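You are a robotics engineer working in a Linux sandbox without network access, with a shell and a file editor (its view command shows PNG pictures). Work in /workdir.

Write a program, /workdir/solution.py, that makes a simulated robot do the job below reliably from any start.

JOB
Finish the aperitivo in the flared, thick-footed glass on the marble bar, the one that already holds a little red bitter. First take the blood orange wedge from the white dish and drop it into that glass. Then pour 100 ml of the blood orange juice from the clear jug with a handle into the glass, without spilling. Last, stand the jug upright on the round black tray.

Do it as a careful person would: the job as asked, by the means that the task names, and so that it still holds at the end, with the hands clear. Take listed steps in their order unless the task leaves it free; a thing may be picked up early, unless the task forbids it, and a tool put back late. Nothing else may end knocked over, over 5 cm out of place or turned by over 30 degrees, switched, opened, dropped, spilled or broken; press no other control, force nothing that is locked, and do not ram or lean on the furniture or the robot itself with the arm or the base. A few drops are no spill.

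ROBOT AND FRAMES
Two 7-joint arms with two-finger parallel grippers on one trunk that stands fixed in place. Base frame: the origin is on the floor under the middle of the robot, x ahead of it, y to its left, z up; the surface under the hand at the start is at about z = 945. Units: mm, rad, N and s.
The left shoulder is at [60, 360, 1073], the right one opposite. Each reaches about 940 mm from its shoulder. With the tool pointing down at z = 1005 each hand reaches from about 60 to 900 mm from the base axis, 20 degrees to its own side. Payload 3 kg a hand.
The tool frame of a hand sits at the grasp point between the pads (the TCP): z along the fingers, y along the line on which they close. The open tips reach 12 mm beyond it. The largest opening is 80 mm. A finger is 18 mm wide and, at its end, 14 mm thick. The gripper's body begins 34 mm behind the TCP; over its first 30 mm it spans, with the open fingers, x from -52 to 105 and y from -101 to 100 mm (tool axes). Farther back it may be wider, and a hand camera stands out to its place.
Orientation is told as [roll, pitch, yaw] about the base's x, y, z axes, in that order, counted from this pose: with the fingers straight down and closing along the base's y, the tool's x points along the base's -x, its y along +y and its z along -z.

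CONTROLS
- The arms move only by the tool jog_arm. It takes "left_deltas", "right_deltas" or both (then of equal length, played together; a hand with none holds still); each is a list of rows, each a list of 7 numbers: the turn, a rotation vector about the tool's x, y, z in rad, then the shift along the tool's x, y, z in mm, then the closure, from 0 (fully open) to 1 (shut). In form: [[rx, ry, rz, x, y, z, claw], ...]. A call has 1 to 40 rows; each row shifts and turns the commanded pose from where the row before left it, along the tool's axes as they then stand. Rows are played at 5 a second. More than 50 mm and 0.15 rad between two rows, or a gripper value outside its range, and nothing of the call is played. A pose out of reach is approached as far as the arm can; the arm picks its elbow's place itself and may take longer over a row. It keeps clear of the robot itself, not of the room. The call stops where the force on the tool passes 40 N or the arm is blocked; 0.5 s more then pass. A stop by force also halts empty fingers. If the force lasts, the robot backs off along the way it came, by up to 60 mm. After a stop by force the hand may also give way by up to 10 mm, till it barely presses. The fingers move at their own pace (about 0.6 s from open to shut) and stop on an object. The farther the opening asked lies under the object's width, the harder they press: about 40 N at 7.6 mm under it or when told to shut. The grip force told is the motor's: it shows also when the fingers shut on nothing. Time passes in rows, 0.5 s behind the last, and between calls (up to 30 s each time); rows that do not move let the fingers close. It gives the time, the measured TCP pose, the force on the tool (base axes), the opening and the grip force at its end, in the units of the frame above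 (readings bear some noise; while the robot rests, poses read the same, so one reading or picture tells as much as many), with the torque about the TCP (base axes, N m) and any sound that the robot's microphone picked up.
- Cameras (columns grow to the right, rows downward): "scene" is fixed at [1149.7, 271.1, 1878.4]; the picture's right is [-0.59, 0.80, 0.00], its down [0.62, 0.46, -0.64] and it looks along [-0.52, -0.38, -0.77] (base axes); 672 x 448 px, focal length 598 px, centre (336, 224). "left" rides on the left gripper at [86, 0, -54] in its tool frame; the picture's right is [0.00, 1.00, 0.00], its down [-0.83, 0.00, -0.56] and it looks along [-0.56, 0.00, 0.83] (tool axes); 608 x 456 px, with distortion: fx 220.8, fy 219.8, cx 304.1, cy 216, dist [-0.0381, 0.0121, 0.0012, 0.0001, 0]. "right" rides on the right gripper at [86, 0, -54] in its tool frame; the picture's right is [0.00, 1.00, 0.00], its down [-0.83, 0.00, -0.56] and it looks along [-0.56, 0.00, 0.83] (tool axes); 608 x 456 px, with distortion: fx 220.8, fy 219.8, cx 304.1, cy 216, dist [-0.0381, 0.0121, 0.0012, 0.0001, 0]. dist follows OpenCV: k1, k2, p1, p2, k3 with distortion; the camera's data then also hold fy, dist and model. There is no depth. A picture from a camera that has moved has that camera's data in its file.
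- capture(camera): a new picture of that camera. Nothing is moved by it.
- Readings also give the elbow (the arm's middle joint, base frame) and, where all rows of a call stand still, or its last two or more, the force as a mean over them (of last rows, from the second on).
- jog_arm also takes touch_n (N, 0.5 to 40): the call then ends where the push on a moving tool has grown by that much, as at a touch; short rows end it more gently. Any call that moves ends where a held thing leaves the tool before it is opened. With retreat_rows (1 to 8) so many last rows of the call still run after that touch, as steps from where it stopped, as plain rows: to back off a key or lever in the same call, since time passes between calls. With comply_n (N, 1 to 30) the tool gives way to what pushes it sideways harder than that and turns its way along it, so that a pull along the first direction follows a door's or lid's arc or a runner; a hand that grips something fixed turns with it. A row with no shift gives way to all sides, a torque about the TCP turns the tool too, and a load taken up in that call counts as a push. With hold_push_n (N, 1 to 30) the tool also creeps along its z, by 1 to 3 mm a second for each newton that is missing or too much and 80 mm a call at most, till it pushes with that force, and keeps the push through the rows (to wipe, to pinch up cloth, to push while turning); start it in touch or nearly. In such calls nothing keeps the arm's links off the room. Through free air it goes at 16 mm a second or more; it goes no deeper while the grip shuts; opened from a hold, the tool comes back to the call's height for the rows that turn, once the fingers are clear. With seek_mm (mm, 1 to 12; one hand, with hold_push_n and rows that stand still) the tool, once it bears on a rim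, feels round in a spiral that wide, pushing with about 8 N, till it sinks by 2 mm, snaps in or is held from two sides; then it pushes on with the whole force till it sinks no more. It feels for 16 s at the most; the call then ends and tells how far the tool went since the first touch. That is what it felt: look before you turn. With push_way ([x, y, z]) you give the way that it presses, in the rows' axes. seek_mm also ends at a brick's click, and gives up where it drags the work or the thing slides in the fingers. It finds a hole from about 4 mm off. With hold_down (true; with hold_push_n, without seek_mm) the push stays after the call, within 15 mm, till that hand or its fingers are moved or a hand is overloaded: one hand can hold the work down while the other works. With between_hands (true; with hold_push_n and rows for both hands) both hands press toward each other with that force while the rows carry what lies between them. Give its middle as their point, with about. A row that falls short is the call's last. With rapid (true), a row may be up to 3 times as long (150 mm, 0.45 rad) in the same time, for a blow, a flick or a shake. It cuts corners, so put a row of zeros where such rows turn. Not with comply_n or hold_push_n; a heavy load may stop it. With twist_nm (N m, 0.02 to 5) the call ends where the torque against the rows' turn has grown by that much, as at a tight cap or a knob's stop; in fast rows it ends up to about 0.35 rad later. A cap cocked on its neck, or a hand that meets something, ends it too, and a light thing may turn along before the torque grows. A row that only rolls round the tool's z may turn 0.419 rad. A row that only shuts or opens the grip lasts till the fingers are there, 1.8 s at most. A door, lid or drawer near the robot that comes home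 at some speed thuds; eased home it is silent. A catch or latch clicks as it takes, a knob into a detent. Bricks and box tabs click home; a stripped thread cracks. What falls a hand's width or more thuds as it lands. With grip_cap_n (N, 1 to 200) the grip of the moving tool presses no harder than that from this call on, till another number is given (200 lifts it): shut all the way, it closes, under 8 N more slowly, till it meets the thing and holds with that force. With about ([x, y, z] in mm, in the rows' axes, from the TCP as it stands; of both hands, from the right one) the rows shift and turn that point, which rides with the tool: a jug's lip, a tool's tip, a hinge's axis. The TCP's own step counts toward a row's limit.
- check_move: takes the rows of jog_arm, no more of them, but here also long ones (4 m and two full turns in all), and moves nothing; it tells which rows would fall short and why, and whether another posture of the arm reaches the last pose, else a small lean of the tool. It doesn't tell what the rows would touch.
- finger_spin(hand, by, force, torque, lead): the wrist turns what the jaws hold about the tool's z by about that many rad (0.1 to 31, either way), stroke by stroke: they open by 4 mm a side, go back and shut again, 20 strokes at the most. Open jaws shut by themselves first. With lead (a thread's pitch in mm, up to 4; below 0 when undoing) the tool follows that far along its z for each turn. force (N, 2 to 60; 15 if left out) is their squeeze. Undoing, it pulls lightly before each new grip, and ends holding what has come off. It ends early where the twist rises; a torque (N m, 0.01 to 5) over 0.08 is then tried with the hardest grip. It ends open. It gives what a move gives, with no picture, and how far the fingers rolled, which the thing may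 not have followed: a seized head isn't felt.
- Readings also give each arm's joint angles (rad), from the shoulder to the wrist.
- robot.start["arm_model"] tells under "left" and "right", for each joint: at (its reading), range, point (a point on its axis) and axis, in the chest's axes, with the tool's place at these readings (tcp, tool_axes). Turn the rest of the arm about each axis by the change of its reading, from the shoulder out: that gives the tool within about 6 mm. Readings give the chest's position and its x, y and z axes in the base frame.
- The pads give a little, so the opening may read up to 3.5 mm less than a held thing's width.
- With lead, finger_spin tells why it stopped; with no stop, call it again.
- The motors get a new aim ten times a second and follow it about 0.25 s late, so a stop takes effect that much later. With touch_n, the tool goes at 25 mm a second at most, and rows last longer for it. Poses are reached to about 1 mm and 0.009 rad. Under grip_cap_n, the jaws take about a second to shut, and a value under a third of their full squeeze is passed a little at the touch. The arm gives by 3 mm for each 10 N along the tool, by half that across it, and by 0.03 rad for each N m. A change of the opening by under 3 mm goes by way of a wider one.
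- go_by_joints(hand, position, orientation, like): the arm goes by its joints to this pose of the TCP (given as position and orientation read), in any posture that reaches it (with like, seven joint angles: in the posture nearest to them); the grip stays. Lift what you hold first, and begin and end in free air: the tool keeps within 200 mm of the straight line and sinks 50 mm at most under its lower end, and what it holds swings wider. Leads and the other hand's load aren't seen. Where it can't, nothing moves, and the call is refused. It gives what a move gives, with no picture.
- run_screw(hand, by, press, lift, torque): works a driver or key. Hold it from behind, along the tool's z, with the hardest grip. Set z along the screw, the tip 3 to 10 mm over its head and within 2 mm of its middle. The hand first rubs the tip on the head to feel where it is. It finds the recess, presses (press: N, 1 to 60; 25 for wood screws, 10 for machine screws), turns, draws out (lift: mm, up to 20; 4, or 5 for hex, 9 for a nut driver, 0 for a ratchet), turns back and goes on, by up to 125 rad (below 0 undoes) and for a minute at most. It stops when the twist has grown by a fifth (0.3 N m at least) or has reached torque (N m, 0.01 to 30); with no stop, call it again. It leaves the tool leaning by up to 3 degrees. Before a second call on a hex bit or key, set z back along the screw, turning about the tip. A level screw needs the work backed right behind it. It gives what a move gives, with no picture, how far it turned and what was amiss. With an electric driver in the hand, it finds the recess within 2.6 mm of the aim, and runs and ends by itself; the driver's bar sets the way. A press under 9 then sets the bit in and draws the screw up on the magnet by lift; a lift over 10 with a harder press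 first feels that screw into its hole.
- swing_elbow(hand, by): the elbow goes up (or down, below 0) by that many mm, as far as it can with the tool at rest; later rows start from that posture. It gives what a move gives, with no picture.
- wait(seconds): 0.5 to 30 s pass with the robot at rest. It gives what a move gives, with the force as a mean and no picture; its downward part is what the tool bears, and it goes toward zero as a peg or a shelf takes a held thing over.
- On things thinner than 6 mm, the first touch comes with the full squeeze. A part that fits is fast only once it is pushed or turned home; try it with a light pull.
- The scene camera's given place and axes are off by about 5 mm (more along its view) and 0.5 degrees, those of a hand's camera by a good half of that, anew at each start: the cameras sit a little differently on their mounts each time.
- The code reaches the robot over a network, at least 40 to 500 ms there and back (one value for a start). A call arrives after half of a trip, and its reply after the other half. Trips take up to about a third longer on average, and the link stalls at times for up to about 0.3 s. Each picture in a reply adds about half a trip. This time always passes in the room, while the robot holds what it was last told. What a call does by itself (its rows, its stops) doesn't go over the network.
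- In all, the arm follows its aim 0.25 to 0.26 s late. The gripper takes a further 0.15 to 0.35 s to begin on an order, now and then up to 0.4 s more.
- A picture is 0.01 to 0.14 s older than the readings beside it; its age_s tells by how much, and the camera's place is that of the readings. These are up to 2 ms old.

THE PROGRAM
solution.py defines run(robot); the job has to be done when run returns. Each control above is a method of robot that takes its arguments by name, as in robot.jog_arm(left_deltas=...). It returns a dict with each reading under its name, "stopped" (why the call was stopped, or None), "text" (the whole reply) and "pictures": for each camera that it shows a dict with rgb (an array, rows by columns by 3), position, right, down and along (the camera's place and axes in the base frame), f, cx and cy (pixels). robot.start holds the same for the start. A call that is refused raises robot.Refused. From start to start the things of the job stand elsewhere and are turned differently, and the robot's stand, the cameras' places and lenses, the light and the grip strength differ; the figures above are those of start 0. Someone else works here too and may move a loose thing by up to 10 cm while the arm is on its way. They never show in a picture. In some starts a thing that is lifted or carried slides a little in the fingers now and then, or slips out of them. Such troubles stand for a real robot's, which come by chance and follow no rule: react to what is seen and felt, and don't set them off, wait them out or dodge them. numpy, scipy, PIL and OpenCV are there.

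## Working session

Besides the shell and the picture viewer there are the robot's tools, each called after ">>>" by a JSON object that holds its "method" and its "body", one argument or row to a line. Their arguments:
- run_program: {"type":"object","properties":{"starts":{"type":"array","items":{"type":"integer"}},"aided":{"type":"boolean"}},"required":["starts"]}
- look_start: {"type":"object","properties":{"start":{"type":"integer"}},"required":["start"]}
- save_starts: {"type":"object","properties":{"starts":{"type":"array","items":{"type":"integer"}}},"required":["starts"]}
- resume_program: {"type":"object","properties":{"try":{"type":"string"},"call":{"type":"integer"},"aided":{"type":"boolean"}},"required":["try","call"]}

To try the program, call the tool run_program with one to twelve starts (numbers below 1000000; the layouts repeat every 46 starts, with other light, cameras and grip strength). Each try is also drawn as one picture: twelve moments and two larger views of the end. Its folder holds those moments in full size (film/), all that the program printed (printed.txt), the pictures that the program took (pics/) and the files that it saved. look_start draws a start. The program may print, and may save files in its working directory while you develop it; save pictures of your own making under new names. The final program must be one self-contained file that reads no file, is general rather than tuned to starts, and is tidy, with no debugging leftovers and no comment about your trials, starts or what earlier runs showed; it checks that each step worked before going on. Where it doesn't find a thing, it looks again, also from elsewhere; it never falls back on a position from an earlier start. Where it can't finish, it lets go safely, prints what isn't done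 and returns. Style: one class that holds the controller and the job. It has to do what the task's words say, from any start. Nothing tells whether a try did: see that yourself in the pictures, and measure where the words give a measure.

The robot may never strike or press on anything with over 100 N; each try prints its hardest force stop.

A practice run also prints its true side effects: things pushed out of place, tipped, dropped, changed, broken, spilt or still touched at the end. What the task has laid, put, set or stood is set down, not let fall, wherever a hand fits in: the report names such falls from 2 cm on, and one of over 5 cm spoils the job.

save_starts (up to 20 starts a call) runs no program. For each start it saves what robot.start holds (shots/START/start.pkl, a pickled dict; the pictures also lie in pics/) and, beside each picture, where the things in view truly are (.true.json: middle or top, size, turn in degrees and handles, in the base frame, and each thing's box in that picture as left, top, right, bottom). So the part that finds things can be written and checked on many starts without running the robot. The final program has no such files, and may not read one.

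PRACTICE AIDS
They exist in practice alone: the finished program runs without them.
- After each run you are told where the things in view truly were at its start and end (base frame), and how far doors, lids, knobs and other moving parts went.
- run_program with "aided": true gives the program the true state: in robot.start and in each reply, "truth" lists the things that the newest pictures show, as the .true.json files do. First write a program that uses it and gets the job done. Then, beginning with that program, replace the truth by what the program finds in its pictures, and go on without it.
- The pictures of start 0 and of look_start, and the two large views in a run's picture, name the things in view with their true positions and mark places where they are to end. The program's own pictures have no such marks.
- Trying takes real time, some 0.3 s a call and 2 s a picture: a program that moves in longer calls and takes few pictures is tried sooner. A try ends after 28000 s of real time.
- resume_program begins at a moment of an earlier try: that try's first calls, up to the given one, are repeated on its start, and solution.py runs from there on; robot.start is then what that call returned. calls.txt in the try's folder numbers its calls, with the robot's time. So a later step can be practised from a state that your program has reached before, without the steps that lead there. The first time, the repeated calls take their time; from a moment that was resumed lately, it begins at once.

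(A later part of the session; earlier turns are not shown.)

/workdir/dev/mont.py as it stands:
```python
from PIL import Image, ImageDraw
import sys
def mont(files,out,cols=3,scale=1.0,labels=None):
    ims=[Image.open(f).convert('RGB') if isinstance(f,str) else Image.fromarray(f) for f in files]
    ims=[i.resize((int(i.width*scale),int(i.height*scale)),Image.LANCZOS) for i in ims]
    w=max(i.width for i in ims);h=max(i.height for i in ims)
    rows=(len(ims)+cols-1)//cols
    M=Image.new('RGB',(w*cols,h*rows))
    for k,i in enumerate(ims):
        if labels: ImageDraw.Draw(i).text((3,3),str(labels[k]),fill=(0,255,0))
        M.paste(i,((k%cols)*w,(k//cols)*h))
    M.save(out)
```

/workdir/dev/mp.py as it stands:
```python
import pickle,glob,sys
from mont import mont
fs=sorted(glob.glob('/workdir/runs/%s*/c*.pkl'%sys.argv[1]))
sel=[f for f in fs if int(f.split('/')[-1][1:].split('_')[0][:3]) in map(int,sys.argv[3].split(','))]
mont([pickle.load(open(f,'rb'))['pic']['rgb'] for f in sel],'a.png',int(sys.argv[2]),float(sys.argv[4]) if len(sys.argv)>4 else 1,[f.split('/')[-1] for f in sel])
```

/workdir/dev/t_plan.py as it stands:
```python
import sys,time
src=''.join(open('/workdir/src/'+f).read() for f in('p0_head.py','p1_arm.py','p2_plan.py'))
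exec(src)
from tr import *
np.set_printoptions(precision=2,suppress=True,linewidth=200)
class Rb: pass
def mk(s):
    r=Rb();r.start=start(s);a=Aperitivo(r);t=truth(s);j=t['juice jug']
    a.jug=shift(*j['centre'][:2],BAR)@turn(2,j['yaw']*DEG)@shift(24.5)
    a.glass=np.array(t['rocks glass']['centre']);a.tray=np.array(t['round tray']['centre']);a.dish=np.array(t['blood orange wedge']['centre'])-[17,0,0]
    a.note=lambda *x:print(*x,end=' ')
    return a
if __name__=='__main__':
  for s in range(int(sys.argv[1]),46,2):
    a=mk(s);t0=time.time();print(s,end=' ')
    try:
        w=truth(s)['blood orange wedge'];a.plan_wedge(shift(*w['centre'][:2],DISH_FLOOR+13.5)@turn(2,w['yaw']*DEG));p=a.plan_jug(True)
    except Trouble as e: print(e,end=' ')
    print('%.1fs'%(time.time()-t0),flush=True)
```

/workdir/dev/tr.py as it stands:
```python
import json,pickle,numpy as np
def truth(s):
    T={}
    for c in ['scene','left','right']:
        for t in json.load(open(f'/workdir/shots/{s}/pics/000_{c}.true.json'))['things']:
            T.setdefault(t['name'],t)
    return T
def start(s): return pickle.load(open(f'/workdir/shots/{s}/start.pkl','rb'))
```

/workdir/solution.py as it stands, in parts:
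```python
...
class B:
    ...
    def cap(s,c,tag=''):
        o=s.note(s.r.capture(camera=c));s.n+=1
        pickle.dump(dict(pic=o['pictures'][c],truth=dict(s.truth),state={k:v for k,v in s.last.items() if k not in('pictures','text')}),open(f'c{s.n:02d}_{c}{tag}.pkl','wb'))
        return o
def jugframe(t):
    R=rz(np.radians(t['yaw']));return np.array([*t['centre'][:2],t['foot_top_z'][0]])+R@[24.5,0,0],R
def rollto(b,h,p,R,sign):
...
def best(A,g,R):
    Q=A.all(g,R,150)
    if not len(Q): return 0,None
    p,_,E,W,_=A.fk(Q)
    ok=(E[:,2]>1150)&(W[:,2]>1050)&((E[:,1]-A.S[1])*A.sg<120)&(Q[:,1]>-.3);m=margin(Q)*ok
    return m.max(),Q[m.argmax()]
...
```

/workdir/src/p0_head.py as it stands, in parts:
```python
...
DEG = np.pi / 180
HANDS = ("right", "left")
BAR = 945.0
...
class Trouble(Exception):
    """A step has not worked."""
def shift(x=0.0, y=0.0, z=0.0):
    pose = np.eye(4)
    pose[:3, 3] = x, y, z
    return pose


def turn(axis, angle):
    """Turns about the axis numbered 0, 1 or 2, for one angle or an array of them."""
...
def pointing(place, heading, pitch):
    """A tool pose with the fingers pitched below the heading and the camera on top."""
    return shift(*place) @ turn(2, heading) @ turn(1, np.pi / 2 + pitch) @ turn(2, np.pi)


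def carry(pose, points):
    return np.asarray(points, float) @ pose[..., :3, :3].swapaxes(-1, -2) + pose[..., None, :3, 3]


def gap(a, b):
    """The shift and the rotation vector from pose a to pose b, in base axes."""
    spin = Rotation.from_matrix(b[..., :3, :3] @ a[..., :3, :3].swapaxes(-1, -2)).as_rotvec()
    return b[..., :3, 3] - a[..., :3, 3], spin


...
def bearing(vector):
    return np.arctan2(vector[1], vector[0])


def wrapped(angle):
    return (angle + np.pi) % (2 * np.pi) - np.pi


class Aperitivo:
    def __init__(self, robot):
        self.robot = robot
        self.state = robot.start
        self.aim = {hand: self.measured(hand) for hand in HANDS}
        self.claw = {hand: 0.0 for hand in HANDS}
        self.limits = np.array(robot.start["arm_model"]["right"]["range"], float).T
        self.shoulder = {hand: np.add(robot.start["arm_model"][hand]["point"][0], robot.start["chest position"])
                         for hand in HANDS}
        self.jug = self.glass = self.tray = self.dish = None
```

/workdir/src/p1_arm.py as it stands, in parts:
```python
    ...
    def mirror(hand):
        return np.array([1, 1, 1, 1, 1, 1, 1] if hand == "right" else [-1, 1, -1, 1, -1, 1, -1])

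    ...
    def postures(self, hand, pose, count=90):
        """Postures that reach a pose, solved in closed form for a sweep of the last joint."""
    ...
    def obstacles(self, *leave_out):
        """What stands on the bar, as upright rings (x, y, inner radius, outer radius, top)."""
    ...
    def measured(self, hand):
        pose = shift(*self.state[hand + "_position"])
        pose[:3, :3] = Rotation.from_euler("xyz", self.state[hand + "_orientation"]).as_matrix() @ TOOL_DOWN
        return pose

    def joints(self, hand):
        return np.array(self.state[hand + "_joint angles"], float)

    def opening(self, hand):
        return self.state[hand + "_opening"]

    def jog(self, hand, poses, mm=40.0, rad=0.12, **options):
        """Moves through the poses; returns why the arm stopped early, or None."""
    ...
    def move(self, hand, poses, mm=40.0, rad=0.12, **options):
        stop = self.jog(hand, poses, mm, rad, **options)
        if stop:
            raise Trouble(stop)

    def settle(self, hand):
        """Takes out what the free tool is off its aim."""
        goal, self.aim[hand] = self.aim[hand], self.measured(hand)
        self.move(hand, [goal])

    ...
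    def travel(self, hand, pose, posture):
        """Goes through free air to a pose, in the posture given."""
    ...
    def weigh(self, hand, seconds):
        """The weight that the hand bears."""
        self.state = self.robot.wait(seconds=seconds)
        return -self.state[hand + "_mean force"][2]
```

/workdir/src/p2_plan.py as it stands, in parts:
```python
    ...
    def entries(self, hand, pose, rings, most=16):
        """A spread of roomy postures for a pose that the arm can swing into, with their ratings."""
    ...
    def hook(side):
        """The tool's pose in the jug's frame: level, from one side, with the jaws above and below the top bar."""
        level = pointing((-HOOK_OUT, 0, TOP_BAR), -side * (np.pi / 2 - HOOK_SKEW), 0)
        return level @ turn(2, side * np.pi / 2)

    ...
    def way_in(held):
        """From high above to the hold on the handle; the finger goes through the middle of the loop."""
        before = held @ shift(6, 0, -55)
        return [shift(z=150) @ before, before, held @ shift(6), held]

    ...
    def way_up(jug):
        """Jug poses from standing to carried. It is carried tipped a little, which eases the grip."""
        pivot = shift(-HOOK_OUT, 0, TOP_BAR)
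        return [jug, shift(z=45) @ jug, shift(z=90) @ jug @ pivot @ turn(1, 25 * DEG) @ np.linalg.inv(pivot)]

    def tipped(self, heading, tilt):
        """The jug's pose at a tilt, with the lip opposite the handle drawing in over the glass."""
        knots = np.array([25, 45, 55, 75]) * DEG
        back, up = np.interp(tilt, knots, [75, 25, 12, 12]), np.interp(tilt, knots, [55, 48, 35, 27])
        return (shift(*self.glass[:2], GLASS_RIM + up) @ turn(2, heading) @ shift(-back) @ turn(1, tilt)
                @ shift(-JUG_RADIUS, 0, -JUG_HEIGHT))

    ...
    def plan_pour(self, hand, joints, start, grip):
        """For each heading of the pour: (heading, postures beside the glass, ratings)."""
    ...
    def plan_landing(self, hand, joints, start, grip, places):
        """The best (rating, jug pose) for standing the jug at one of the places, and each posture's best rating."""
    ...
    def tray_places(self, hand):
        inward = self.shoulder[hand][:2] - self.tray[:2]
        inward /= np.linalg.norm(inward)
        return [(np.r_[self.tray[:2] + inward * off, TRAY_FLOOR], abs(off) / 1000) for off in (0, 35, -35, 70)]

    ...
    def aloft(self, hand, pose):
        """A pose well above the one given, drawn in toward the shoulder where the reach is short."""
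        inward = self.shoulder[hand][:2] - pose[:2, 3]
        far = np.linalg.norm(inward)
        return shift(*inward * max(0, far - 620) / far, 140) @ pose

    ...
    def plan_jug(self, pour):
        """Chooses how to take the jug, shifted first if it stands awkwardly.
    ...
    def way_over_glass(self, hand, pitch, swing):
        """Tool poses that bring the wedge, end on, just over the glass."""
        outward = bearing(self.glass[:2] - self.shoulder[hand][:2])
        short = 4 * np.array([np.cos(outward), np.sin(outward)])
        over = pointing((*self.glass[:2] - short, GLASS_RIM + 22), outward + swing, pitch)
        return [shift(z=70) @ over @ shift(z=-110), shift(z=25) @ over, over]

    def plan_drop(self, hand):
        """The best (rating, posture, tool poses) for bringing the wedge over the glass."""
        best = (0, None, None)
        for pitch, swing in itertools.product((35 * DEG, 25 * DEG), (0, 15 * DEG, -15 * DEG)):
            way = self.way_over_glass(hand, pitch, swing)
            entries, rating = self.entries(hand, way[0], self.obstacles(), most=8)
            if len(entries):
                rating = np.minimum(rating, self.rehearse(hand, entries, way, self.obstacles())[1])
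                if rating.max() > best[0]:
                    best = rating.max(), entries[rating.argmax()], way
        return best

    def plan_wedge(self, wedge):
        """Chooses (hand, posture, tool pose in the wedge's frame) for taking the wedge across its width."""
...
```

```bash
cd /workdir/src; python - <<'E'
s=open('p2_plan.py').read()
s=s.replace("""        for pitch, swing in itertools.product((35 * DEG, 25 * DEG), (0, 15 * DEG, -15 * DEG)):
            way = self.way_over_glass(hand, pitch, swing)
""","""        for pitch, swing in itertools.product((35, 45, 25), (0, 15, -15, 30, -30)):
            if best[0] > 0.4:
                break
            way = self.way_over_glass(hand, pitch * DEG, swing * DEG)
""")
open('p2_plan.py','w').write(s)
s=open('p0_head.py').read()
s=s.replace("""        self.jug = self.glass = self.tray = self.dish = None
""","""        self.jug = self.glass = self.tray = self.dish = self.wedge = None
        self.holder = self.hold = None
        self.poured = 0.0
""")
open('p0_head.py','w').write(s)
E
cat > p4_job.py <<'E'
    # ------------------------------------------------------------------ the job

    def park(self, hand):
        """Takes an empty hand up and then to its own side, where its camera overlooks the bar."""
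        pose = shift(350, np.sign(self.shoulder[hand][1]) * 450, 1400) @ turn(1, np.pi)
        if np.linalg.norm(gap(self.aim[hand], pose)[0]) < 10:
            return
        if self.aim[hand][2, 3] < BAR + 230:
            self.jog(hand, [shift(z=BAR + 240 - self.aim[hand][2, 3]) @ self.aim[hand]])
        self.travel(hand, pose, np.array([-0.3, -0.4, 0, 1.6, 0, 1.9, -0.3]) * self.mirror(hand))

    def take_wedge(self):
        hand, posture, grip = self.plan_wedge(self.wedge)
        self.grip(hand, 58)
        self.travel(hand, self.aloft(hand, shift(z=100) @ self.wedge @ grip), posture)
        for height in (100, 35):
            for _ in range(4):
                aimed = self.wedge
                self.move(hand, [shift(z=height) @ aimed @ grip])
                self.see_wedge(hand)
                if np.linalg.norm(gap(aimed, self.wedge)[0]) < 8:
                    break
                self.move(hand, [shift(z=100 - height) @ self.aim[hand]])
        self.move(hand, [shift(z=30) @ self.wedge @ grip])
        self.settle(hand)
        stop = self.jog(hand, [self.wedge @ grip], mm=8, touch_n=6)
        self.note("descent", stop)
        self.grip(hand, 0, 12)
        self.note("gripped", self.opening(hand))
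        self.shot(hand, "wg")
        self.move(hand, [shift(z=30) @ self.aim[hand]], mm=10)
        self.move(hand, [shift(z=70) @ self.aim[hand]], mm=20)
        self.move(hand, [self.aloft(hand, self.aim[hand])])
        self.note("lifted", self.opening(hand))
        self.shot(hand, "wl")
        if not 15 < self.opening(hand) < 45:
            raise Trouble("the wedge is not in the fingers")
        return hand

    def garnish(self):
        hand = self.take_wedge()
        rating, posture, way = self.plan_drop(hand)
        self.travel(hand, way[0], posture)
        planned = self.glass
        for pose in way:
            self.move(hand, [shift(*(self.glass - planned)[:2]) @ pose], mm=20)
            self.see_glass(hand)
        self.note("over", self.opening(hand))
        self.grip(hand, 50)
        self.shot(hand, "wd")
        self.move(hand, [shift(z=40) @ self.aim[hand]], mm=20)
        self.grip(hand, 80)
        self.shot(hand, "wd2")
        self.move(hand, [shift(*(self.glass - planned)[:2]) @ way[0]])
        self.shot(hand, "wd3")
        self.park(hand)

    def shift_jug(self, plan):
        _, hand, posture, way = plan
        self.grip(hand, 40)
        self.travel(hand, way[0], posture)
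        planned = self.jug
        self.see_jug(hand)
        self.move(hand, [self.jug @ np.linalg.inv(planned) @ way[1]])
        self.see_jug(hand)
        change = self.jug @ np.linalg.inv(planned)
        self.move(hand, [change @ way[1]])
        self.move(hand, [change @ way[2]], mm=10, touch_n=6)
        self.grip(hand, 0)
        self.note("pinched", self.opening(hand))
        self.move(hand, [change @ way[3]], mm=4)
        self.note("raised", self.weigh(hand, 1))
        self.move(hand, way[4:-3], mm=12, rad=0.1)
        self.shot(hand, "sh")
        stop = self.jog(hand, [shift(z=-3) @ way[-3]], mm=3, touch_n=7)
        self.note("down", stop, self.weigh(hand, 1))
        self.grip(hand, 40)
        self.move(hand, [way[-2]], mm=15)
        self.move(hand, [way[-1]])
        self.see_jug(hand)
        self.park(hand)

    def take_jug(self, pour):
        for _ in range(3):
            hand, side, posture, shifting = self.plan_jug(pour)
            if not shifting:
                break
            self.shift_jug(shifting)
        grip = self.hook(side)
        self.grip(hand, 38)
        self.travel(hand, self.way_in(self.jug @ grip)[0], posture)
        self.see_jug(hand)
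        self.move(hand, self.way_in(self.jug @ grip)[:2], mm=25)
        self.see_jug(hand)
        way = self.way_in(self.jug @ grip)
        self.move(hand, [way[1]])
        self.settle(hand)
        self.move(hand, way[2:3], mm=10, touch_n=4)
        self.shot(hand, "in")
        stop = self.jog(hand, way[3:], mm=2, touch_n=3)
        self.grip(hand, 0)
        self.holder, self.hold = hand, grip
        self.note("hooked", stop, self.opening(hand))
        self.shot(hand, "hk")
        up = [pose @ grip for pose in self.way_up(self.jug)]
        self.move(hand, [shift(z=15) @ up[0]], mm=4)
        self.note("weight", self.weigh(hand, 2), self.state[hand + "_moment"], self.opening(hand))
        self.shot(hand, "up")
        self.move(hand, up[1:], mm=10, rad=0.05)

    def pour(self):
        self.take_jug(True)
        hand, grip = self.holder, self.hold
        plans = self.plan_pour(hand, self.joints(hand)[None], self.aim[hand], grip)
        heading, _, rating = max(plans, key=lambda plan: plan[2].max())
        self.note("pour", heading / DEG, rating)

        def tip(tilts, rad):
            self.move(hand, [self.tipped(heading, tilt * DEG) @ grip for tilt in tilts], mm=12, rad=rad)

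        tip([25], 0.06)
        self.see_glass(hand)
        tip([35, 45], 0.04)
        self.see_glass(hand)
        full = self.weigh(hand, 30)
        self.note("full", full)
        tip([52], 0.02)
        for tilt in range(53, 72):
            tip([tilt], 0.01)
            series = [full - self.weigh(hand, 5) for _ in range(2)]
            self.note("tilt", tilt, np.round(series, 2))
            if np.mean(series) > 0.85:
                break
        self.shot(hand, "po")
        self.note("hold", np.round([full - self.weigh(hand, 10) for _ in range(3)], 2))
        tip([55, 45], 0.04)
        self.note("poured", full - self.weigh(hand, 30))
        tip([25], 0.04)

    def shelve(self):
        hand, grip = self.holder, self.hold
        self.see_tray(hand)
        (rating, jug), _ = self.plan_landing(hand, self.joints(hand)[None], self.aim[hand], grip, self.tray_places(hand))
        self.note("landing", rating)
        if jug is None:
            raise Trouble("the tray is out of reach")
        down = [pose @ grip for pose in self.way_up(jug)[::-1]]
        self.move(hand, down[:2], mm=14, rad=0.06)
        self.see_tray(hand)
        self.move(hand, [shift(z=18) @ down[2]], mm=8)
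        stop = self.jog(hand, [shift(z=-8) @ down[2]], mm=2, touch_n=7)
        self.note("landed", stop, self.aim[hand][2, 3] - down[2][2, 3], self.weigh(hand, 1))
        self.grip(hand, 38)
        self.holder = None
        way = self.way_in(self.aim[hand])[::-1]
        self.move(hand, way[1:3], mm=10)
        self.move(hand, way[3:])
        self.see_jug(hand)
        self.park(hand)

    def work(self):
        self.survey()
        self.garnish()
        self.pour()
        self.shelve()


def run(robot):
    Aperitivo(robot).work()
E
cat > ../dev/stub.py <<'E'


import pickle
class Dev(Aperitivo):
    count = 0
    known = {}
    def note(self, *x):
        print('%.0f' % self.state['time'], *[np.round(v, 2) if isinstance(v, (float, np.ndarray)) else v for v in x])
    def learn(self, o):
        t = o.get('truth')
        if t:
            if isinstance(t, dict): t = t.get('things', t)
            for k in t:
                old = self.known.get(k['name'])
                if old and np.linalg.norm(np.subtract(old['centre'], k['centre'])) > 4 and k['name'] not in ('blood orange wedge', 'juice jug'):
                    self.note('MOVED', k['name'], old['centre'], k['centre'])
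                self.known[k['name']] = k
    def shot(self, c, tag):
        o = self.robot.capture(camera=c); self.learn(o); self.count += 1
        pickle.dump(dict(pic=o['pictures'][c], truth=dict(self.known), state={k: v for k, v in self.state.items() if k not in ('pictures', 'text', 'truth')}, hold=self.hold if self.holder else None, holder=self.holder), open(f'c{self.count:02d}_{c}_{tag}.pkl', 'wb'))
        if self.holder and 'juice jug' in self.known:
            j = self.known['juice jug']; want = self.measured(self.holder) @ np.linalg.inv(self.hold)
            self.note(' ', tag, 'jug off', np.array(j['centre']) - carry(want, [[-24.5, 0, 75]])[0], 'tilt', j['tilt'], np.degrees(np.arccos(min(1, want[2, 2]))), 'yaw', wrapped(j['yaw'] * DEG - bearing(want[:2, 0])) / DEG)
        elif tag[0] == 'w':
            j = self.known['blood orange wedge']
            self.note(' ', tag, 'wedge', j['centre'], j['yaw'], j['tilt'], 'in tool', carry(np.linalg.inv(self.measured(c)), [j['centre']])[0])
    def update(self):
        t = self.known; j = t['juice jug']; w = t['blood orange wedge']
        if not self.holder:
            new = shift(*j['centre'][:2], j['foot_top_z'][0]) @ turn(2, j['yaw'] * DEG) @ shift(24.5)
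            if self.jug is not None and np.linalg.norm(gap(new, self.jug)[0]) > 4: self.note('JUG', self.jug[:3, 3], new[:3, 3], j['yaw'])
            self.jug = new
        self.glass = np.array(t['rocks glass']['centre']); self.tray = np.array(t['round tray']['centre'])
        if self.dish is None: self.dish = np.array(w['centre']) - [17, 0, 0]
        self.wedge = shift(*w['centre'][:2], w['foot_top_z'][0] + 13.5) @ turn(2, w['yaw'] * DEG)
    def survey(self):
        self.learn(self.robot.start)
        for h in HANDS: self.park(h)
        for h in HANDS: self.shot(h, 'park')
        self.update()
    def see_wedge(self, h): self.shot(h, 'wedge'); self.update()
    def see_jug(self, h): self.shot(h, 'jug'); self.update()
    def see_glass(self, h):
        self.shot(h, 'glass')
        if self.holder: self.shot('scene', 'glass'); self.shot(HANDS[h == 'right'], 'glass')
        self.update()
    def see_tray(self, h): self.shot(h, 'tray'); self.shot('scene', 'tray'); self.update()


def run(robot):
    try: Dev(robot).work()
    except Trouble as e: print('TROUBLE', e)
E
cd ..; cat src/p0_head.py src/p1_arm.py src/p2_plan.py src/p4_job.py dev/stub.py > solution.py; python - <<'E'
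import sys;sys.path.insert(0,'dev')
from t_plan import *
a=mk(0)
for h in HANDS:
    pose = shift(350, np.sign(a.shoulder[h][1]) * 450, 1400) @ turn(1, np.pi)
    P=a.postures(h,pose);print(P[np.argsort(np.abs(P[:,2]))[:3]])
E
```

```text
[[-0.31 -0.59  0.    1.76  0.    1.97 -0.3 ]
 [-0.16 -0.59 -0.08  1.76 -0.05  1.97 -0.24]
 [-0.46 -0.59  0.08  1.76  0.05  1.97 -0.37]]
[[-0.31 -0.59  0.    1.76  0.    1.97 -0.3 ]
 [-0.16 -0.59 -0.08  1.76 -0.05  1.97 -0.24]
 [-0.46 -0.59  0.08  1.76  0.05  1.97 -0.37]]
```

```bash
cd /workdir; sed -i 's/np.array(\[-0.3, -0.4, 0, 1.6, 0, 1.9, -0.3\]) \* self.mirror(hand))/np.array([-0.3, -0.6, 0, 1.75, 0, 2.0, -0.3]))/' src/p4_job.py; cat > dev/b.sh <<'E'
cd /workdir; cat src/p0_head.py src/p1_arm.py src/p2_plan.py src/p4_job.py dev/stub.py > solution.py; python -m py_compile solution.py
E
sh dev/b.sh
```

```text
(no output)
```

>>> {"method": "run_program", "body": {
  "starts": [0],
  "aided": true
}}

```text
start 0: the program ran to its end; ended at 326 s after 110 calls; force stops 0; side effects: spilled 41 ml or g; something was spilt; picture: runs/016_start0/film.png
truly, at the start (base frame, mm): blood orange wedge middle [688.0, 210.0, 966.0], turned -90.0 degrees; rocks glass middle [888.0, 21.0, 1014.0], turned -118.0 degrees; juice jug middle [596.0, -103.0, 1020.0], turned 6.0 degrees; round tray middle [603.0, -436.0, 957.0], turned 163.0 degrees
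truly, at the end (base frame, mm): blood orange wedge middle [880.0, 6.0, 1011.0], turned 121.0 degrees; rocks glass middle [888.0, 21.0, 1014.0], turned -118.0 degrees; juice jug middle [613.0, -438.0, 1024.0], turned -6.0 degrees; round tray middle [603.0, -436.0, 957.0], turned 163.0 degrees
0, 325.0, 894.0]
34 MOVED long straw [1102.0, 325.0, 894.0] [1112.0, 323.0, 897.0]
34 MOVED long straw [1112.0, 323.0, 897.0] [1102.0, 332.0, 898.0]
34   wd wedge [880.0, 6.0, 1011.0] 122.0 87 in tool [-66.21  16.46  49.1 ]
37 MOVED long straw [1102.0, 332.0, 898.0] [1084.0, 319.0, 898.0]
37 MOVED long straw [1084.0, 319.0, 898.0] [1096.0, 311.0, 898.0]
37 MOVED long straw [1096.0, 311.0, 898.0] [1083.0, 330.0, 898.0]
37 MOVED long straw [1083.0, 330.0, 898.0] [1103.0, 317.0, 899.0]
37 MOVED long straw [1103.0, 317.0, 899.0] [1115.0, 308.0, 897.0]
37 MOVED long straw [1115.0, 308.0, 897.0] [1077.0, 336.0, 898.0]
37 MOVED long straw [1077.0, 336.0, 898.0] [1116.0, 319.0, 902.0]
37 MOVED long straw [1116.0, 319.0, 902.0] [1095.0, 331.0, 896.0]
37 MOVED long straw [1095.0, 331.0, 896.0] [1123.0, 310.0, 897.0]
37 MOVED long straw [1123.0, 310.0, 897.0] [1102.0, 325.0, 894.0]
37   wd2 wedge [880.0, 6.0, 1011.0] 122.0 87 in tool [-98.78  15.86  72.49]
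39   wd3 wedge [880.0, 6.0, 1011.0] 122.0 87 in tool [-124.01   15.49  198.57]
43 plan 0.53 ('right', 1) None
61 hooked None 12.1
61   hk jug off [ 0.29  0.28 -7.18] tilt 0 0.6 yaw 0.1
66 weight 8.54 [-0.06, 0.41, 0.01] 12.1
66   up jug off [-1.56 -0.39 -8.6 ] tilt 3 0.66 yaw 0.1
69 pour 54.7 [0.52]
74   glass jug off [-1.93 -3.65 -6.84] tilt 26 25.27 yaw 1.63
74   glass jug off [-1.93 -3.65 -5.84] tilt 26 25.27 yaw 1.63
74   glass jug off [-1.93 -3.65 -5.84] tilt 26 25.27 yaw 1.63
77   glass jug off [-3.53 -5.06 -4.61] tilt 46 44.68 yaw 2.38
77   glass jug off [-3.53 -5.06 -4.61] tilt 46 44.68 yaw 2.38
77   glass jug off [-3.53 -5.06 -4.61] tilt 46 44.68 yaw 2.38
108 full 8.46
123 tilt 53 [0.15 0.09]
135 tilt 54 [-0.01  0.12]
148 tilt 55 [0.04 0.05]
160 tilt 56 [0.1  0.07]
172 tilt 57 [-0.05 -0.05]
185 tilt 58 [0.08 0.01]
197 tilt 59 [0.19 0.37]
210 tilt 60 [0.45 0.51]
222 tilt 61 [0.52 0.7 ]
234 tilt 62 [0.75 1.  ]
234   po jug off [-3.98 -5.01 -3.07] tilt 62 62.1 yaw 3.22
267 hold [1.01 0.99 1.06]
300 poured 0.99
302   tray jug off [-2.69 -3.6  -6.03] tilt 26 25.29 yaw 2.22
302   tray jug off [-2.69 -2.6  -6.03] tilt 26 25.29 yaw 2.22
302 landing 0.68
311   tray jug off [-1.64  0.55 -7.72] tilt 2 0.32 yaw 1.91
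311   tray jug off [-1.64  0.55 -7.72] tilt 1 0.32 yaw 1.91
317 landed stopped in row 9 (right hand): the force on the tool changed by as much as was asked; the commanded pose now lies on the row's line, as far along as the tool got 4.5 5.08
322 JUG [ 620.37 -100.44  945.  ] [ 637.37 -440.56  949.  ] -6.0
```

```bash
cd /workdir; grep -v straw runs/016_start0/printed.txt | head -30; ls runs/016_start0 runs/016_start0/film
```

```text
4 wedge plan 1.41 0.5 ('left', array([ 0.94279222,  0.2690643 , -0.83369338,  1.47546442,  0.19886709,
        1.48458744, -1.4607836 ]))
10   wedge wedge [688.0, 210.0, 966.0] -90.0 0 in tool [ 0.8 -0.8 99.7]
12   wedge wedge [688.0, 210.0, 966.0] -90.0 0 in tool [-0.   0.1 33. ]
15 descent None
19 gripped 30.0
19   wg wedge [688.0, 210.0, 966.0] -90.0 1 in tool [-0.09  0.1  -2.7 ]
23 lifted 30.0
23   wl wedge [662.0, 217.0, 1206.0] -90.0 1 in tool [-0.1  -0.79 -2.9 ]
32 over 26.1
34   wd wedge [880.0, 6.0, 1011.0] 122.0 87 in tool [-66.21  16.46  49.1 ]
37   wd2 wedge [880.0, 6.0, 1011.0] 122.0 87 in tool [-98.78  15.86  72.49]
39   wd3 wedge [880.0, 6.0, 1011.0] 122.0 87 in tool [-124.01   15.49  198.57]
43 plan 0.53 ('right', 1) None
61 hooked None 12.1
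61   hk jug off [ 0.29  0.28 -7.18] tilt 0 0.6 yaw 0.1
66 weight 8.54 [-0.06, 0.41, 0.01] 12.1
66   up jug off [-1.56 -0.39 -8.6 ] tilt 3 0.66 yaw 0.1
69 pour 54.7 [0.52]
74   glass jug off [-1.93 -3.65 -6.84] tilt 26 25.27 yaw 1.63
74   glass jug off [-1.93 -3.65 -5.84] tilt 26 25.27 yaw 1.63
74   glass jug off [-1.93 -3.65 -5.84] tilt 26 25.27 yaw 1.63
77   glass jug off [-3.53 -5.06 -4.61] tilt 46 44.68 yaw 2.38
77   glass jug off [-3.53 -5.06 -4.61] tilt 46 44.68 yaw 2.38
77   glass jug off [-3.53 -5.06 -4.61] tilt 46 44.68 yaw 2.38
108 full 8.46
123 tilt 53 [0.15 0.09]
135 tilt 54 [-0.01  0.12]
148 tilt 55 [0.04 0.05]
160 tilt 56 [0.1  0.07]
runs/016_start0:
c01_right_park.pkl
c02_left_park.pkl
c03_left_wedge.pkl
c04_left_wedge.pkl
c05_left_wg.pkl
c06_left_wl.pkl
c07_left_glass.pkl
c08_left_glass.pkl
c09_left_glass.pkl
c10_left_wd.pkl
c11_left_wd2.pkl
c12_left_wd3.pkl
c13_right_jug.pkl
c14_right_jug.pkl
c15_right_in.pkl
c16_right_hk.pkl
c17_right_up.pkl
c18_right_glass.pkl
c19_scene_glass.pkl
c20_left_glass.pkl
c21_right_glass.pkl
c22_scene_glass.pkl
c23_left_glass.pkl
c24_right_po.pkl
c25_right_tray.pkl
c26_scene_tray.pkl
c27_right_tray.pkl
c28_scene_tray.pkl
c29_right_jug.pkl
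calls.txt
film
film.png
pics
printed.txt
solution.py

runs/016_start0/film:
00_0s.png
01_19s.png
02_34s.png
03_53s.png
04_74s.png
05_108s.png
06_124s.png
07_160s.png
08_197s.png
09_234s.png
10_300s.png
11_326s.png
```

View /workdir/runs/016_start0/film.png

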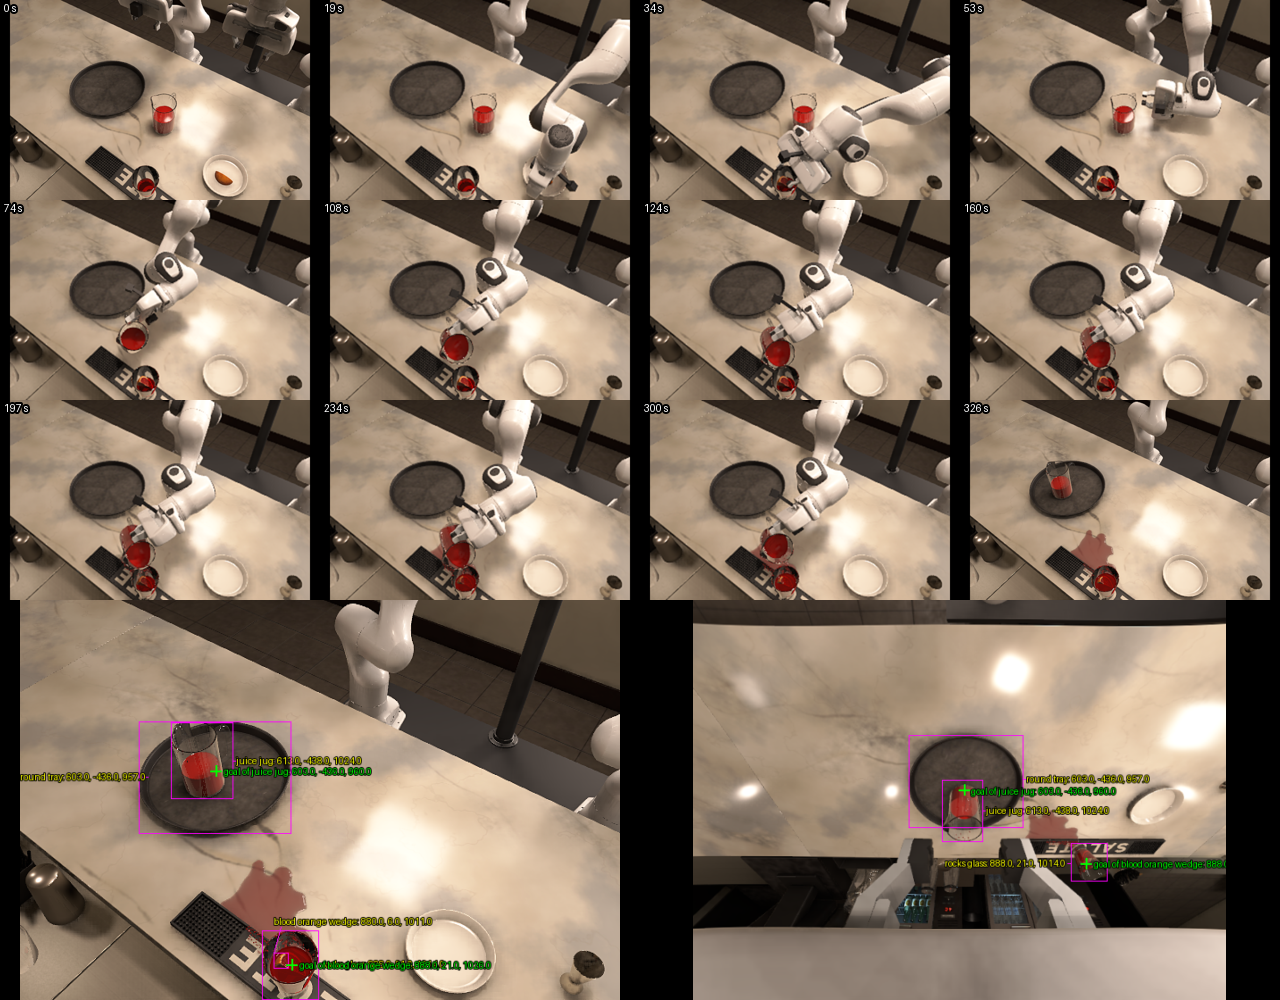

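```bash
cd /workdir/dev; python - <<'E'
from PIL import Image
import numpy as np
from mont import mont
fs=['07_160s','08_197s','09_234s','10_300s']
mont([np.array(Image.open(f'../runs/016_start0/film/{f}.png').convert('RGB').crop((150,220,420,448))) for f in fs],'a.png',2,2.5,fs)
E
ls -la --time-style=full-iso ../runs/016_start0 | cut -c24- | head -50; tail -5 ../runs/016_start0/calls.txt | cut -c1-200
```

```text
nt    4096 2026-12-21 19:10:28.800740229 +0000 .
nt    4096 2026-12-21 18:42:51.364654861 +0000 ..
nt  834018 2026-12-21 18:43:00.715111539 +0000 c01_right_park.pkl
nt  834018 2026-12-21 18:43:03.306333585 +0000 c02_left_park.pkl
nt  834462 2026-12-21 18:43:13.879244164 +0000 c03_left_wedge.pkl
nt  834490 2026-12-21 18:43:18.278474142 +0000 c04_left_wedge.pkl
nt  834589 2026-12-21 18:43:30.842326864 +0000 c05_left_wg.pkl
nt  834490 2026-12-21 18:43:40.926598942 +0000 c06_left_wl.pkl
nt  834527 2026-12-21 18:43:52.862770541 +0000 c07_left_glass.pkl
nt  834664 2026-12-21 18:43:59.893511012 +0000 c08_left_glass.pkl
nt  834664 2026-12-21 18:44:04.284185620 +0000 c09_left_glass.pkl
nt  834763 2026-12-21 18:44:12.072659018 +0000 c10_left_wd.pkl
nt  834763 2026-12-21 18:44:19.936659423 +0000 c11_left_wd2.pkl
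nt  834701 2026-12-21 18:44:24.563115051 +0000 c12_left_wd3.pkl
nt  834667 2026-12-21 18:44:43.892576049 +0000 c13_right_jug.pkl
nt  834702 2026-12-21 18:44:49.600660950 +0000 c14_right_jug.pkl
nt  834702 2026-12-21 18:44:59.052736946 +0000 c15_right_in.pkl
nt  834967 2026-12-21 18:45:07.337770222 +0000 c16_right_hk.pkl
nt  834895 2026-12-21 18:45:18.303001198 +0000 c17_right_up.pkl
nt  834868 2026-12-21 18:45:39.231645921 +0000 c18_right_glass.pkl
nt  906184 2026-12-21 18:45:41.264717450 +0000 c19_scene_glass.pkl
nt  834868 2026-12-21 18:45:43.462275349 +0000 c20_left_glass.pkl
nt  834868 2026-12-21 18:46:04.018379043 +0000 c21_right_glass.pkl
nt  906184 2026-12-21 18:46:07.948218439 +0000 c22_scene_glass.pkl
nt  834868 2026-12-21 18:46:13.130597350 +0000 c23_left_glass.pkl
nt  834895 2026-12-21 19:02:06.672944055 +0000 c24_right_po.pkl
nt  834868 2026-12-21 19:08:02.402643332 +0000 c25_right_tray.pkl
nt  906184 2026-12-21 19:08:05.851989366 +0000 c26_scene_tray.pkl
nt  834905 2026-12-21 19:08:34.624678451 +0000 c27_right_tray.pkl
nt  906221 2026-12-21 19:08:37.725568536 +0000 c28_scene_tray.pkl
nt  834739 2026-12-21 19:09:10.154300463 +0000 c29_right_jug.pkl
nt    1982 1970-01-01 00:00:00.000000000 +0000 calls.txt
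nt    4096 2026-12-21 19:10:28.768740228 +0000 film
nt 1474986 1970-01-01 00:00:00.000000000 +0000 film.png
nt    4096 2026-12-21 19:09:10.140713444 +0000 pics
nt    4752 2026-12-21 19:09:10.154300463 +0000 printed.txt
nt   34674 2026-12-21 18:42:51.372789306 +0000 solution.py
106 318.7 s jog_arm
107 320.7 s jog_arm
108 322.2 s jog_arm
109 322.3 s capture
110 325.7 s go_by_joints
```

View /workdir/dev/a.png

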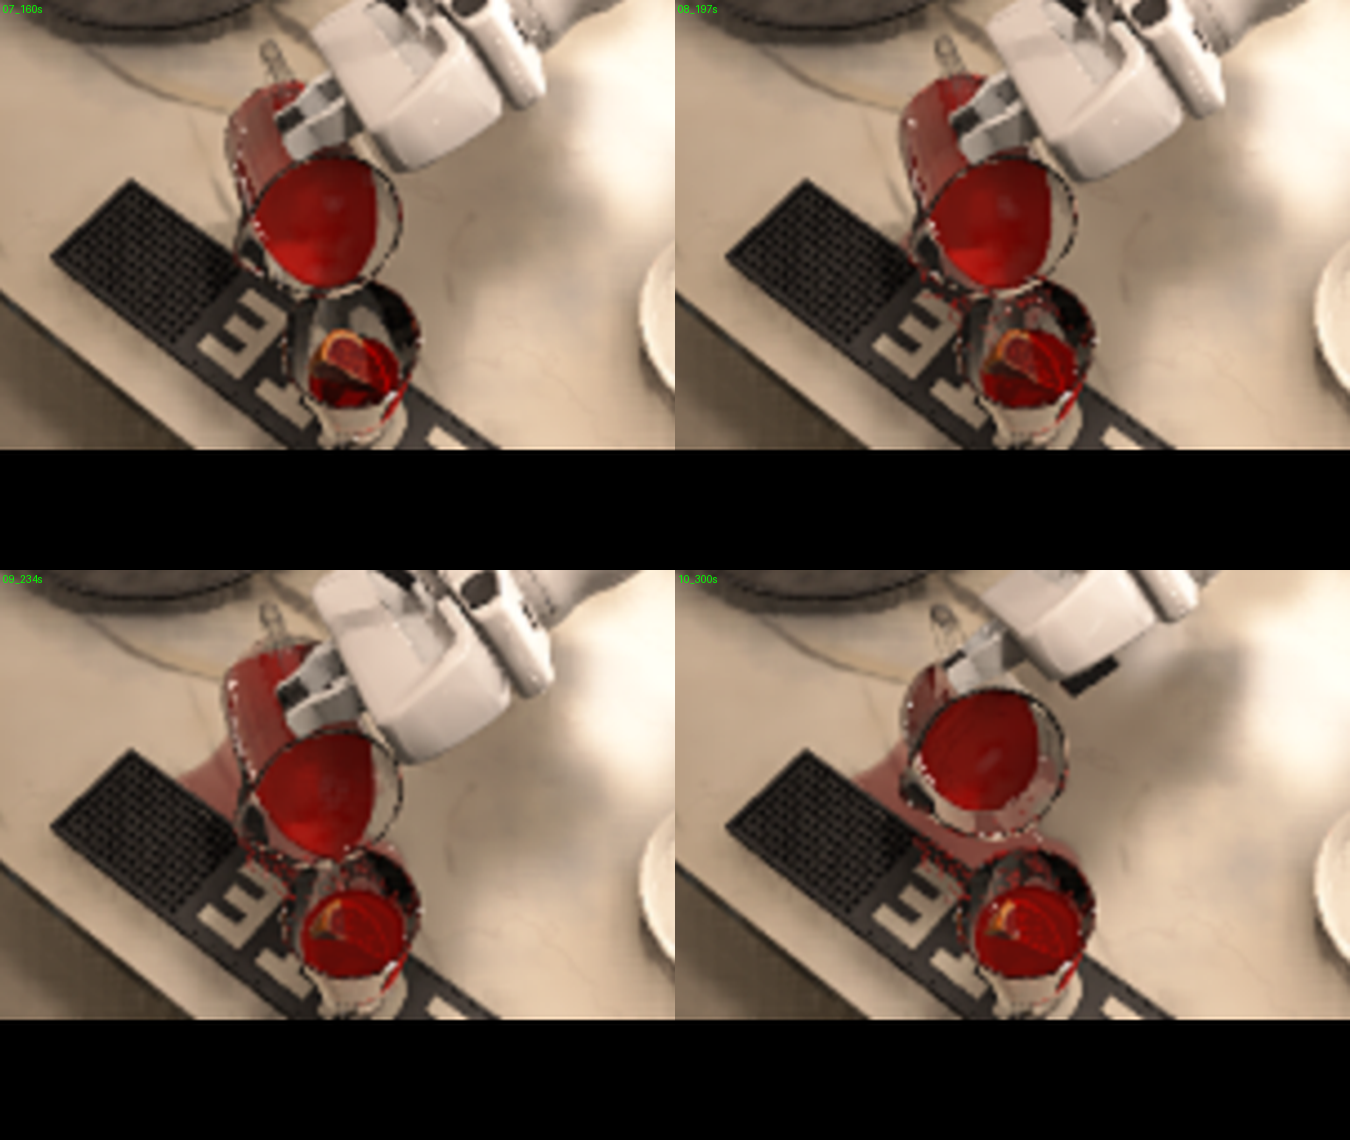

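```bash
cd /workdir/dev; python mp.py 016 2 21,23,24,25 1.2; grep -n "" ../runs/016_start0/calls.txt | sed -n 48,72p
```

```text
48:48 65.6 s wait
49:49 65.8 s capture
50:50 68.9 s jog_arm
51:51 73.5 s jog_arm
52:52 73.6 s capture
53:53 73.9 s capture
54:54 74.2 s capture
55:55 77.0 s jog_arm
56:56 77.2 s capture
57:57 77.4 s capture
58:58 77.7 s capture
59:59 108.4 s wait
60:60 110.5 s jog_arm
61:61 111.5 s jog_arm
62:62 117.2 s wait
63:63 122.8 s wait
64:64 123.9 s jog_arm
65:65 129.5 s wait
66:66 135.2 s wait
67:67 136.3 s jog_arm
68:68 141.9 s wait
69:69 147.6 s wait
70:70 148.6 s jog_arm
71:71 154.3 s wait
72:72 159.9 s wait
```

View /workdir/dev/a.png

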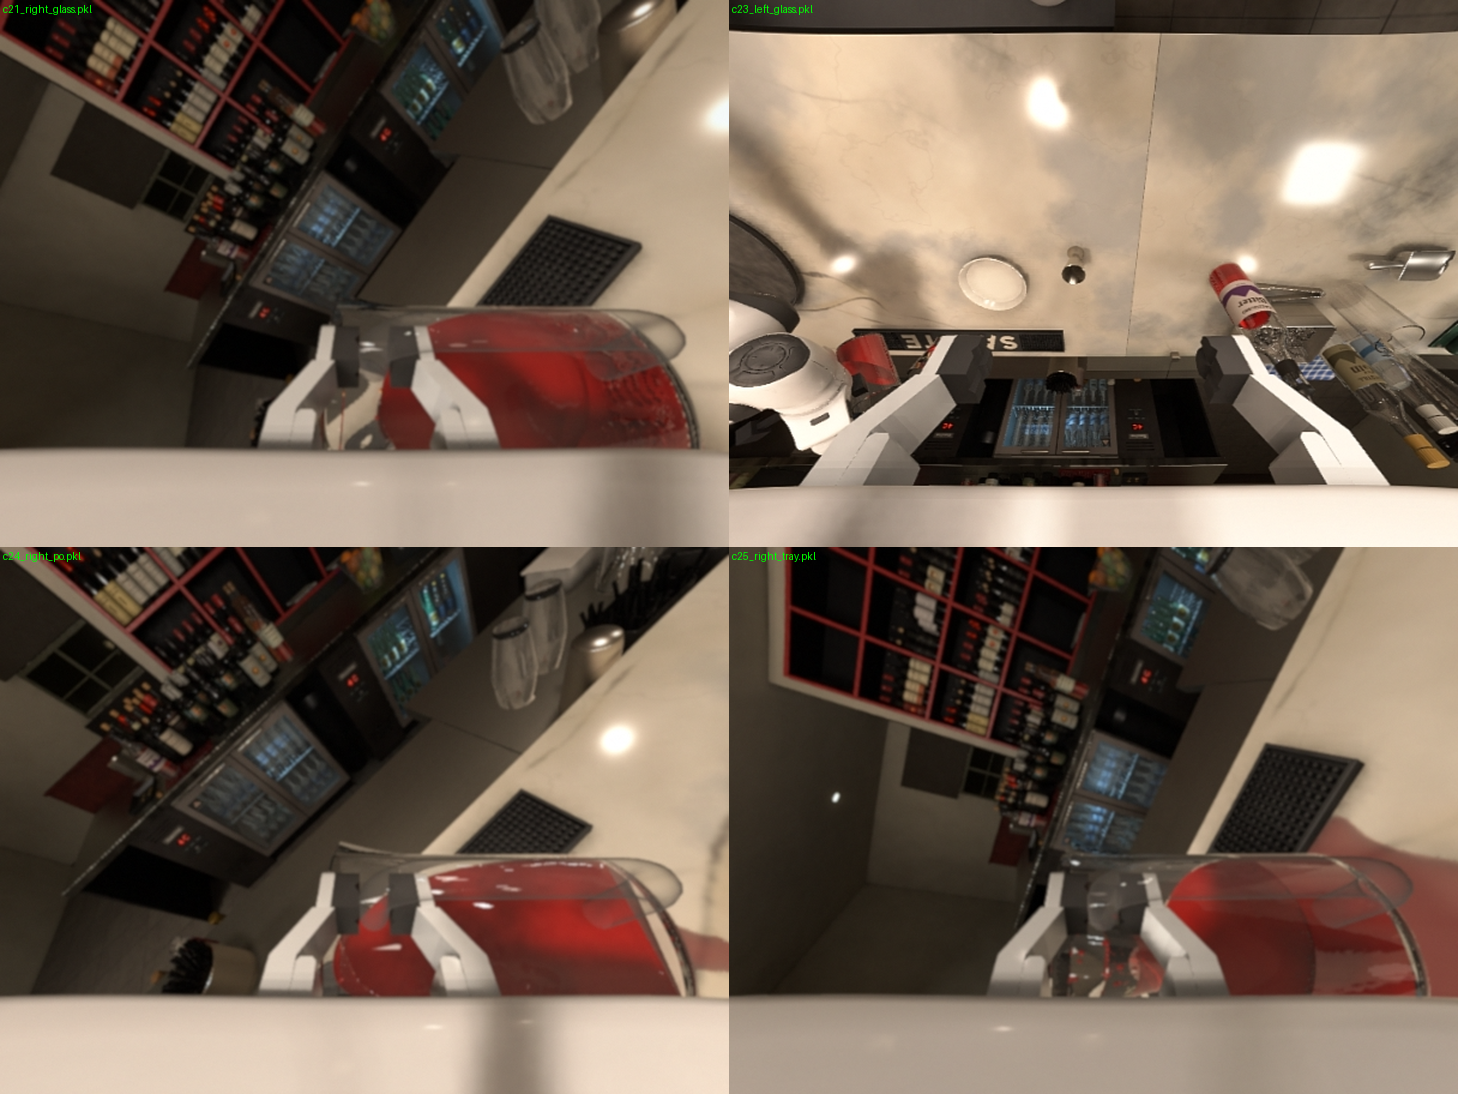

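```bash
cd /workdir; python - <<'E'
import sys;sys.path.insert(0,'dev')
from tr import *
s=start(0);print(s['arm_model']['right']['range'],s['arm_model']['right']['point'][0],s['arm_model']['left']['point'][0],s['chest position'])
E
cat > dev/res.py <<'E'

class Res(Dev):
    def __init__(self, robot):
        st=dict(robot.start)
        if 'right_position' not in st: st=dict(robot.wait(seconds=0.5))
        self.robot=robot;self.state=st
        self.aim = {hand: self.measured(hand) for hand in HANDS}
        self.claw = {hand: 0.0 if self.opening(hand)>70 else 1.0 for hand in HANDS}
        self.limits=np.array(LIM,float).T
        self.shoulder={'right':np.array([60,-360,1073.]),'left':np.array([60,360,1073.])}
        self.jug = self.glass = self.tray = self.dish = self.wedge = None
        self.holder = self.hold = None
        self.poured = 0.0
    def spect(self,hand,target,az,dist,el):
        "camera at azimuth az from the target, looking at it"
        d=np.array([np.cos(az)*np.cos(el),np.sin(az)*np.cos(el),np.sin(el)])
        pose=pointing((0,0,0),az+np.pi,el-10*DEG)
        pose[:3,3]=target+d*dist-pose[:3,:3]@[86,0,-54]
        e,r=self.entries(hand,pose,self.obstacles());print('spect',r.max(),pose[:3,3])
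        self.travel(hand,shift(z=100)@pose,e[r.argmax()]);self.move(hand,[pose])
E
python - <<'E'
import sys;sys.path.insert(0,'/workdir/dev')
from tr import *
s=start(0)
open('/workdir/dev/res.py','a').write('LIM='+repr([list(map(float,r)) for r in s['arm_model']['right']['range']])+'\n')
E
sed -i "s/k\['name'\] not in ('blood orange wedge', 'juice jug')/k['name'] in ('rocks glass', 'round tray', 'garnish dish')/" dev/stub.py
cat > dev/e12.py <<'E'
def run(robot):
    a=Res(robot);hand='right';grip=a.hook(1);a.holder,a.hold=hand,grip
    a.glass=np.array([888,21,1014.]);heading=54.7*DEG
    a.spect('left',np.array([888,21,1080.]),120*DEG,230,25*DEG)
    def pose(t,fwd=25):
        return shift(fwd*np.cos(heading),fwd*np.sin(heading),0)@a.tipped(heading,t*DEG)@grip
    a.move(hand,[shift(z=15)@pose(50),shift(z=15)@pose(55)],rad=0.04)
    a.shot('left','s55')
    for t in (58,60,62,63.5):
        a.move(hand,[shift(z=15)@pose(t)],rad=0.03)
        a.shot('left',f's{t}');a.note(a.state['right_contact_force'])
    for k in range(2):
        a.note(a.weigh(hand,1));a.shot('left',f'h{k}')
    a.move(hand,[shift(z=15)@pose(52)],rad=0.08)
    a.shot('left','back');a.note(a.weigh(hand,5))
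    a.shot('scene','back')
E
cat > dev/r.sh <<'E'
cd /workdir; cat src/p0_head.py src/p1_arm.py src/p2_plan.py src/p4_job.py dev/stub.py dev/res.py dev/$1.py > solution.py; python -m py_compile solution.py; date
E
sh dev/r.sh e12
```

```text
[[-2.86234, 2.86234], [-1.72788, 1.72788], [-2.86234, 2.86234], [0.10472, 3.03687], [-2.86234, 2.86234], [-0.57596, 3.12414], [-3.64774, 2.07694]] [60.0, -360.0, 0.0] [60.0, 360.0, 0.0] [-0.3, -0.0, 1073.1]
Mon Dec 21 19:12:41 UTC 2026
```

>>> {"method": "resume_program", "body": {
  "try": "016_start0",
  "call": 55,
  "aided": true
}}

```text
start 0: the program ran to its end; ended at 100 s after 20 calls; force stops 0; side effects: juice jug tipped; juice jug is still touched; picture: runs/017_start0/film.png
truly, at the start (base frame, mm): blood orange wedge middle [688.0, 210.0, 966.0], turned -90.0 degrees; rocks glass middle [888.0, 21.0, 1014.0], turned -118.0 degrees; juice jug middle [596.0, -103.0, 1020.0], turned 6.0 degrees; round tray middle [603.0, -436.0, 957.0], turned 163.0 degrees
truly, at the end (base frame, mm): blood orange wedge middle [791.0, -18.0, 956.0], turned 35.0 degrees; rocks glass middle [886.0, 20.0, 1014.0], turned -122.0 degrees; juice jug middle [831.0, -60.0, 1132.0], turned 58.0 degrees; round tray middle [603.0, -436.0, 957.0], turned 163.0 degrees; garnish dish middle [671.0, 210.0, 957.0], turned -90.0 degrees; bar mat middle [892.0, 62.0, 951.0], turned -90.0 degrees; long straw middle [1096.0, 311.0, 898.0], turned -48.0 degrees; long straw middle [1103.0, 317.0, 899.0], turned -102.0 degrees; long straw middle [1115.0, 308.0, 897.0], turned -65.0 degrees; long straw middle [1102.0, 340.0, 902.0], turned -81.0 degrees; long straw middle [1116.0, 319.0, 902.0], turned -61.0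 degrees; long straw middle [1112.0, 323.0, 897.0], turned -62.0 degrees; long straw middle [1123.0, 310.0, 897.0], turned -84.0 degrees; long straw middle [1097.0, 362.0, 896.0], turned -46.0 degrees; long straw middle [1112.0, 344.0, 904.0], turned -45.0 degrees; long straw middle [1095.0, 370.0, 896.0], turned -58.0 degrees
spect 1.015472464606301 [ 798.72538286  175.62817271 1080.1563507 ]
83   s55 jug off [-4.15 -6.19 -3.33] tilt 56 54.83 yaw 2.86
84   s58 jug off [-3.13 -6.43 -3.37] tilt 59 58.04 yaw 2.94
84 [-0.4, -0.4, -7.6]
86   s60 jug off [-3.23 -6.44 -2.59] tilt 60 59.84 yaw 3.77
86 [-0.1, 0.2, -8.6]
88   s62 jug off [-2.7  -5.76 -3.44] tilt 62 61.6 yaw 3.81
88 [0.0, -0.6, -7.7]
89   s63.5 jug off [-2.82 -5.83 -2.62] tilt 64 63.31 yaw 3.91
89 [0.8, -0.5, -7.6]
90 7.58
90   h0 jug off [-3.82 -5.93 -2.62] tilt 64 63.31 yaw 3.91
92 7.23
92   h1 jug off [-3.82 -5.93 -2.62] tilt 64 63.31 yaw 3.91
94   back jug off [-2.42 -5.49 -4.22] tilt 53 52.51 yaw 2.26
100 7.43
100   back jug off [-3.01 -5.57 -3.74] tilt 53 52.23 yaw 3.19
```

```bash
cd /workdir/dev; ls ../runs | tail -2; python mp.py 017 3 1,2,3,4,5,6,7,8,9 1
```

```text
016_start0
017_start0
```

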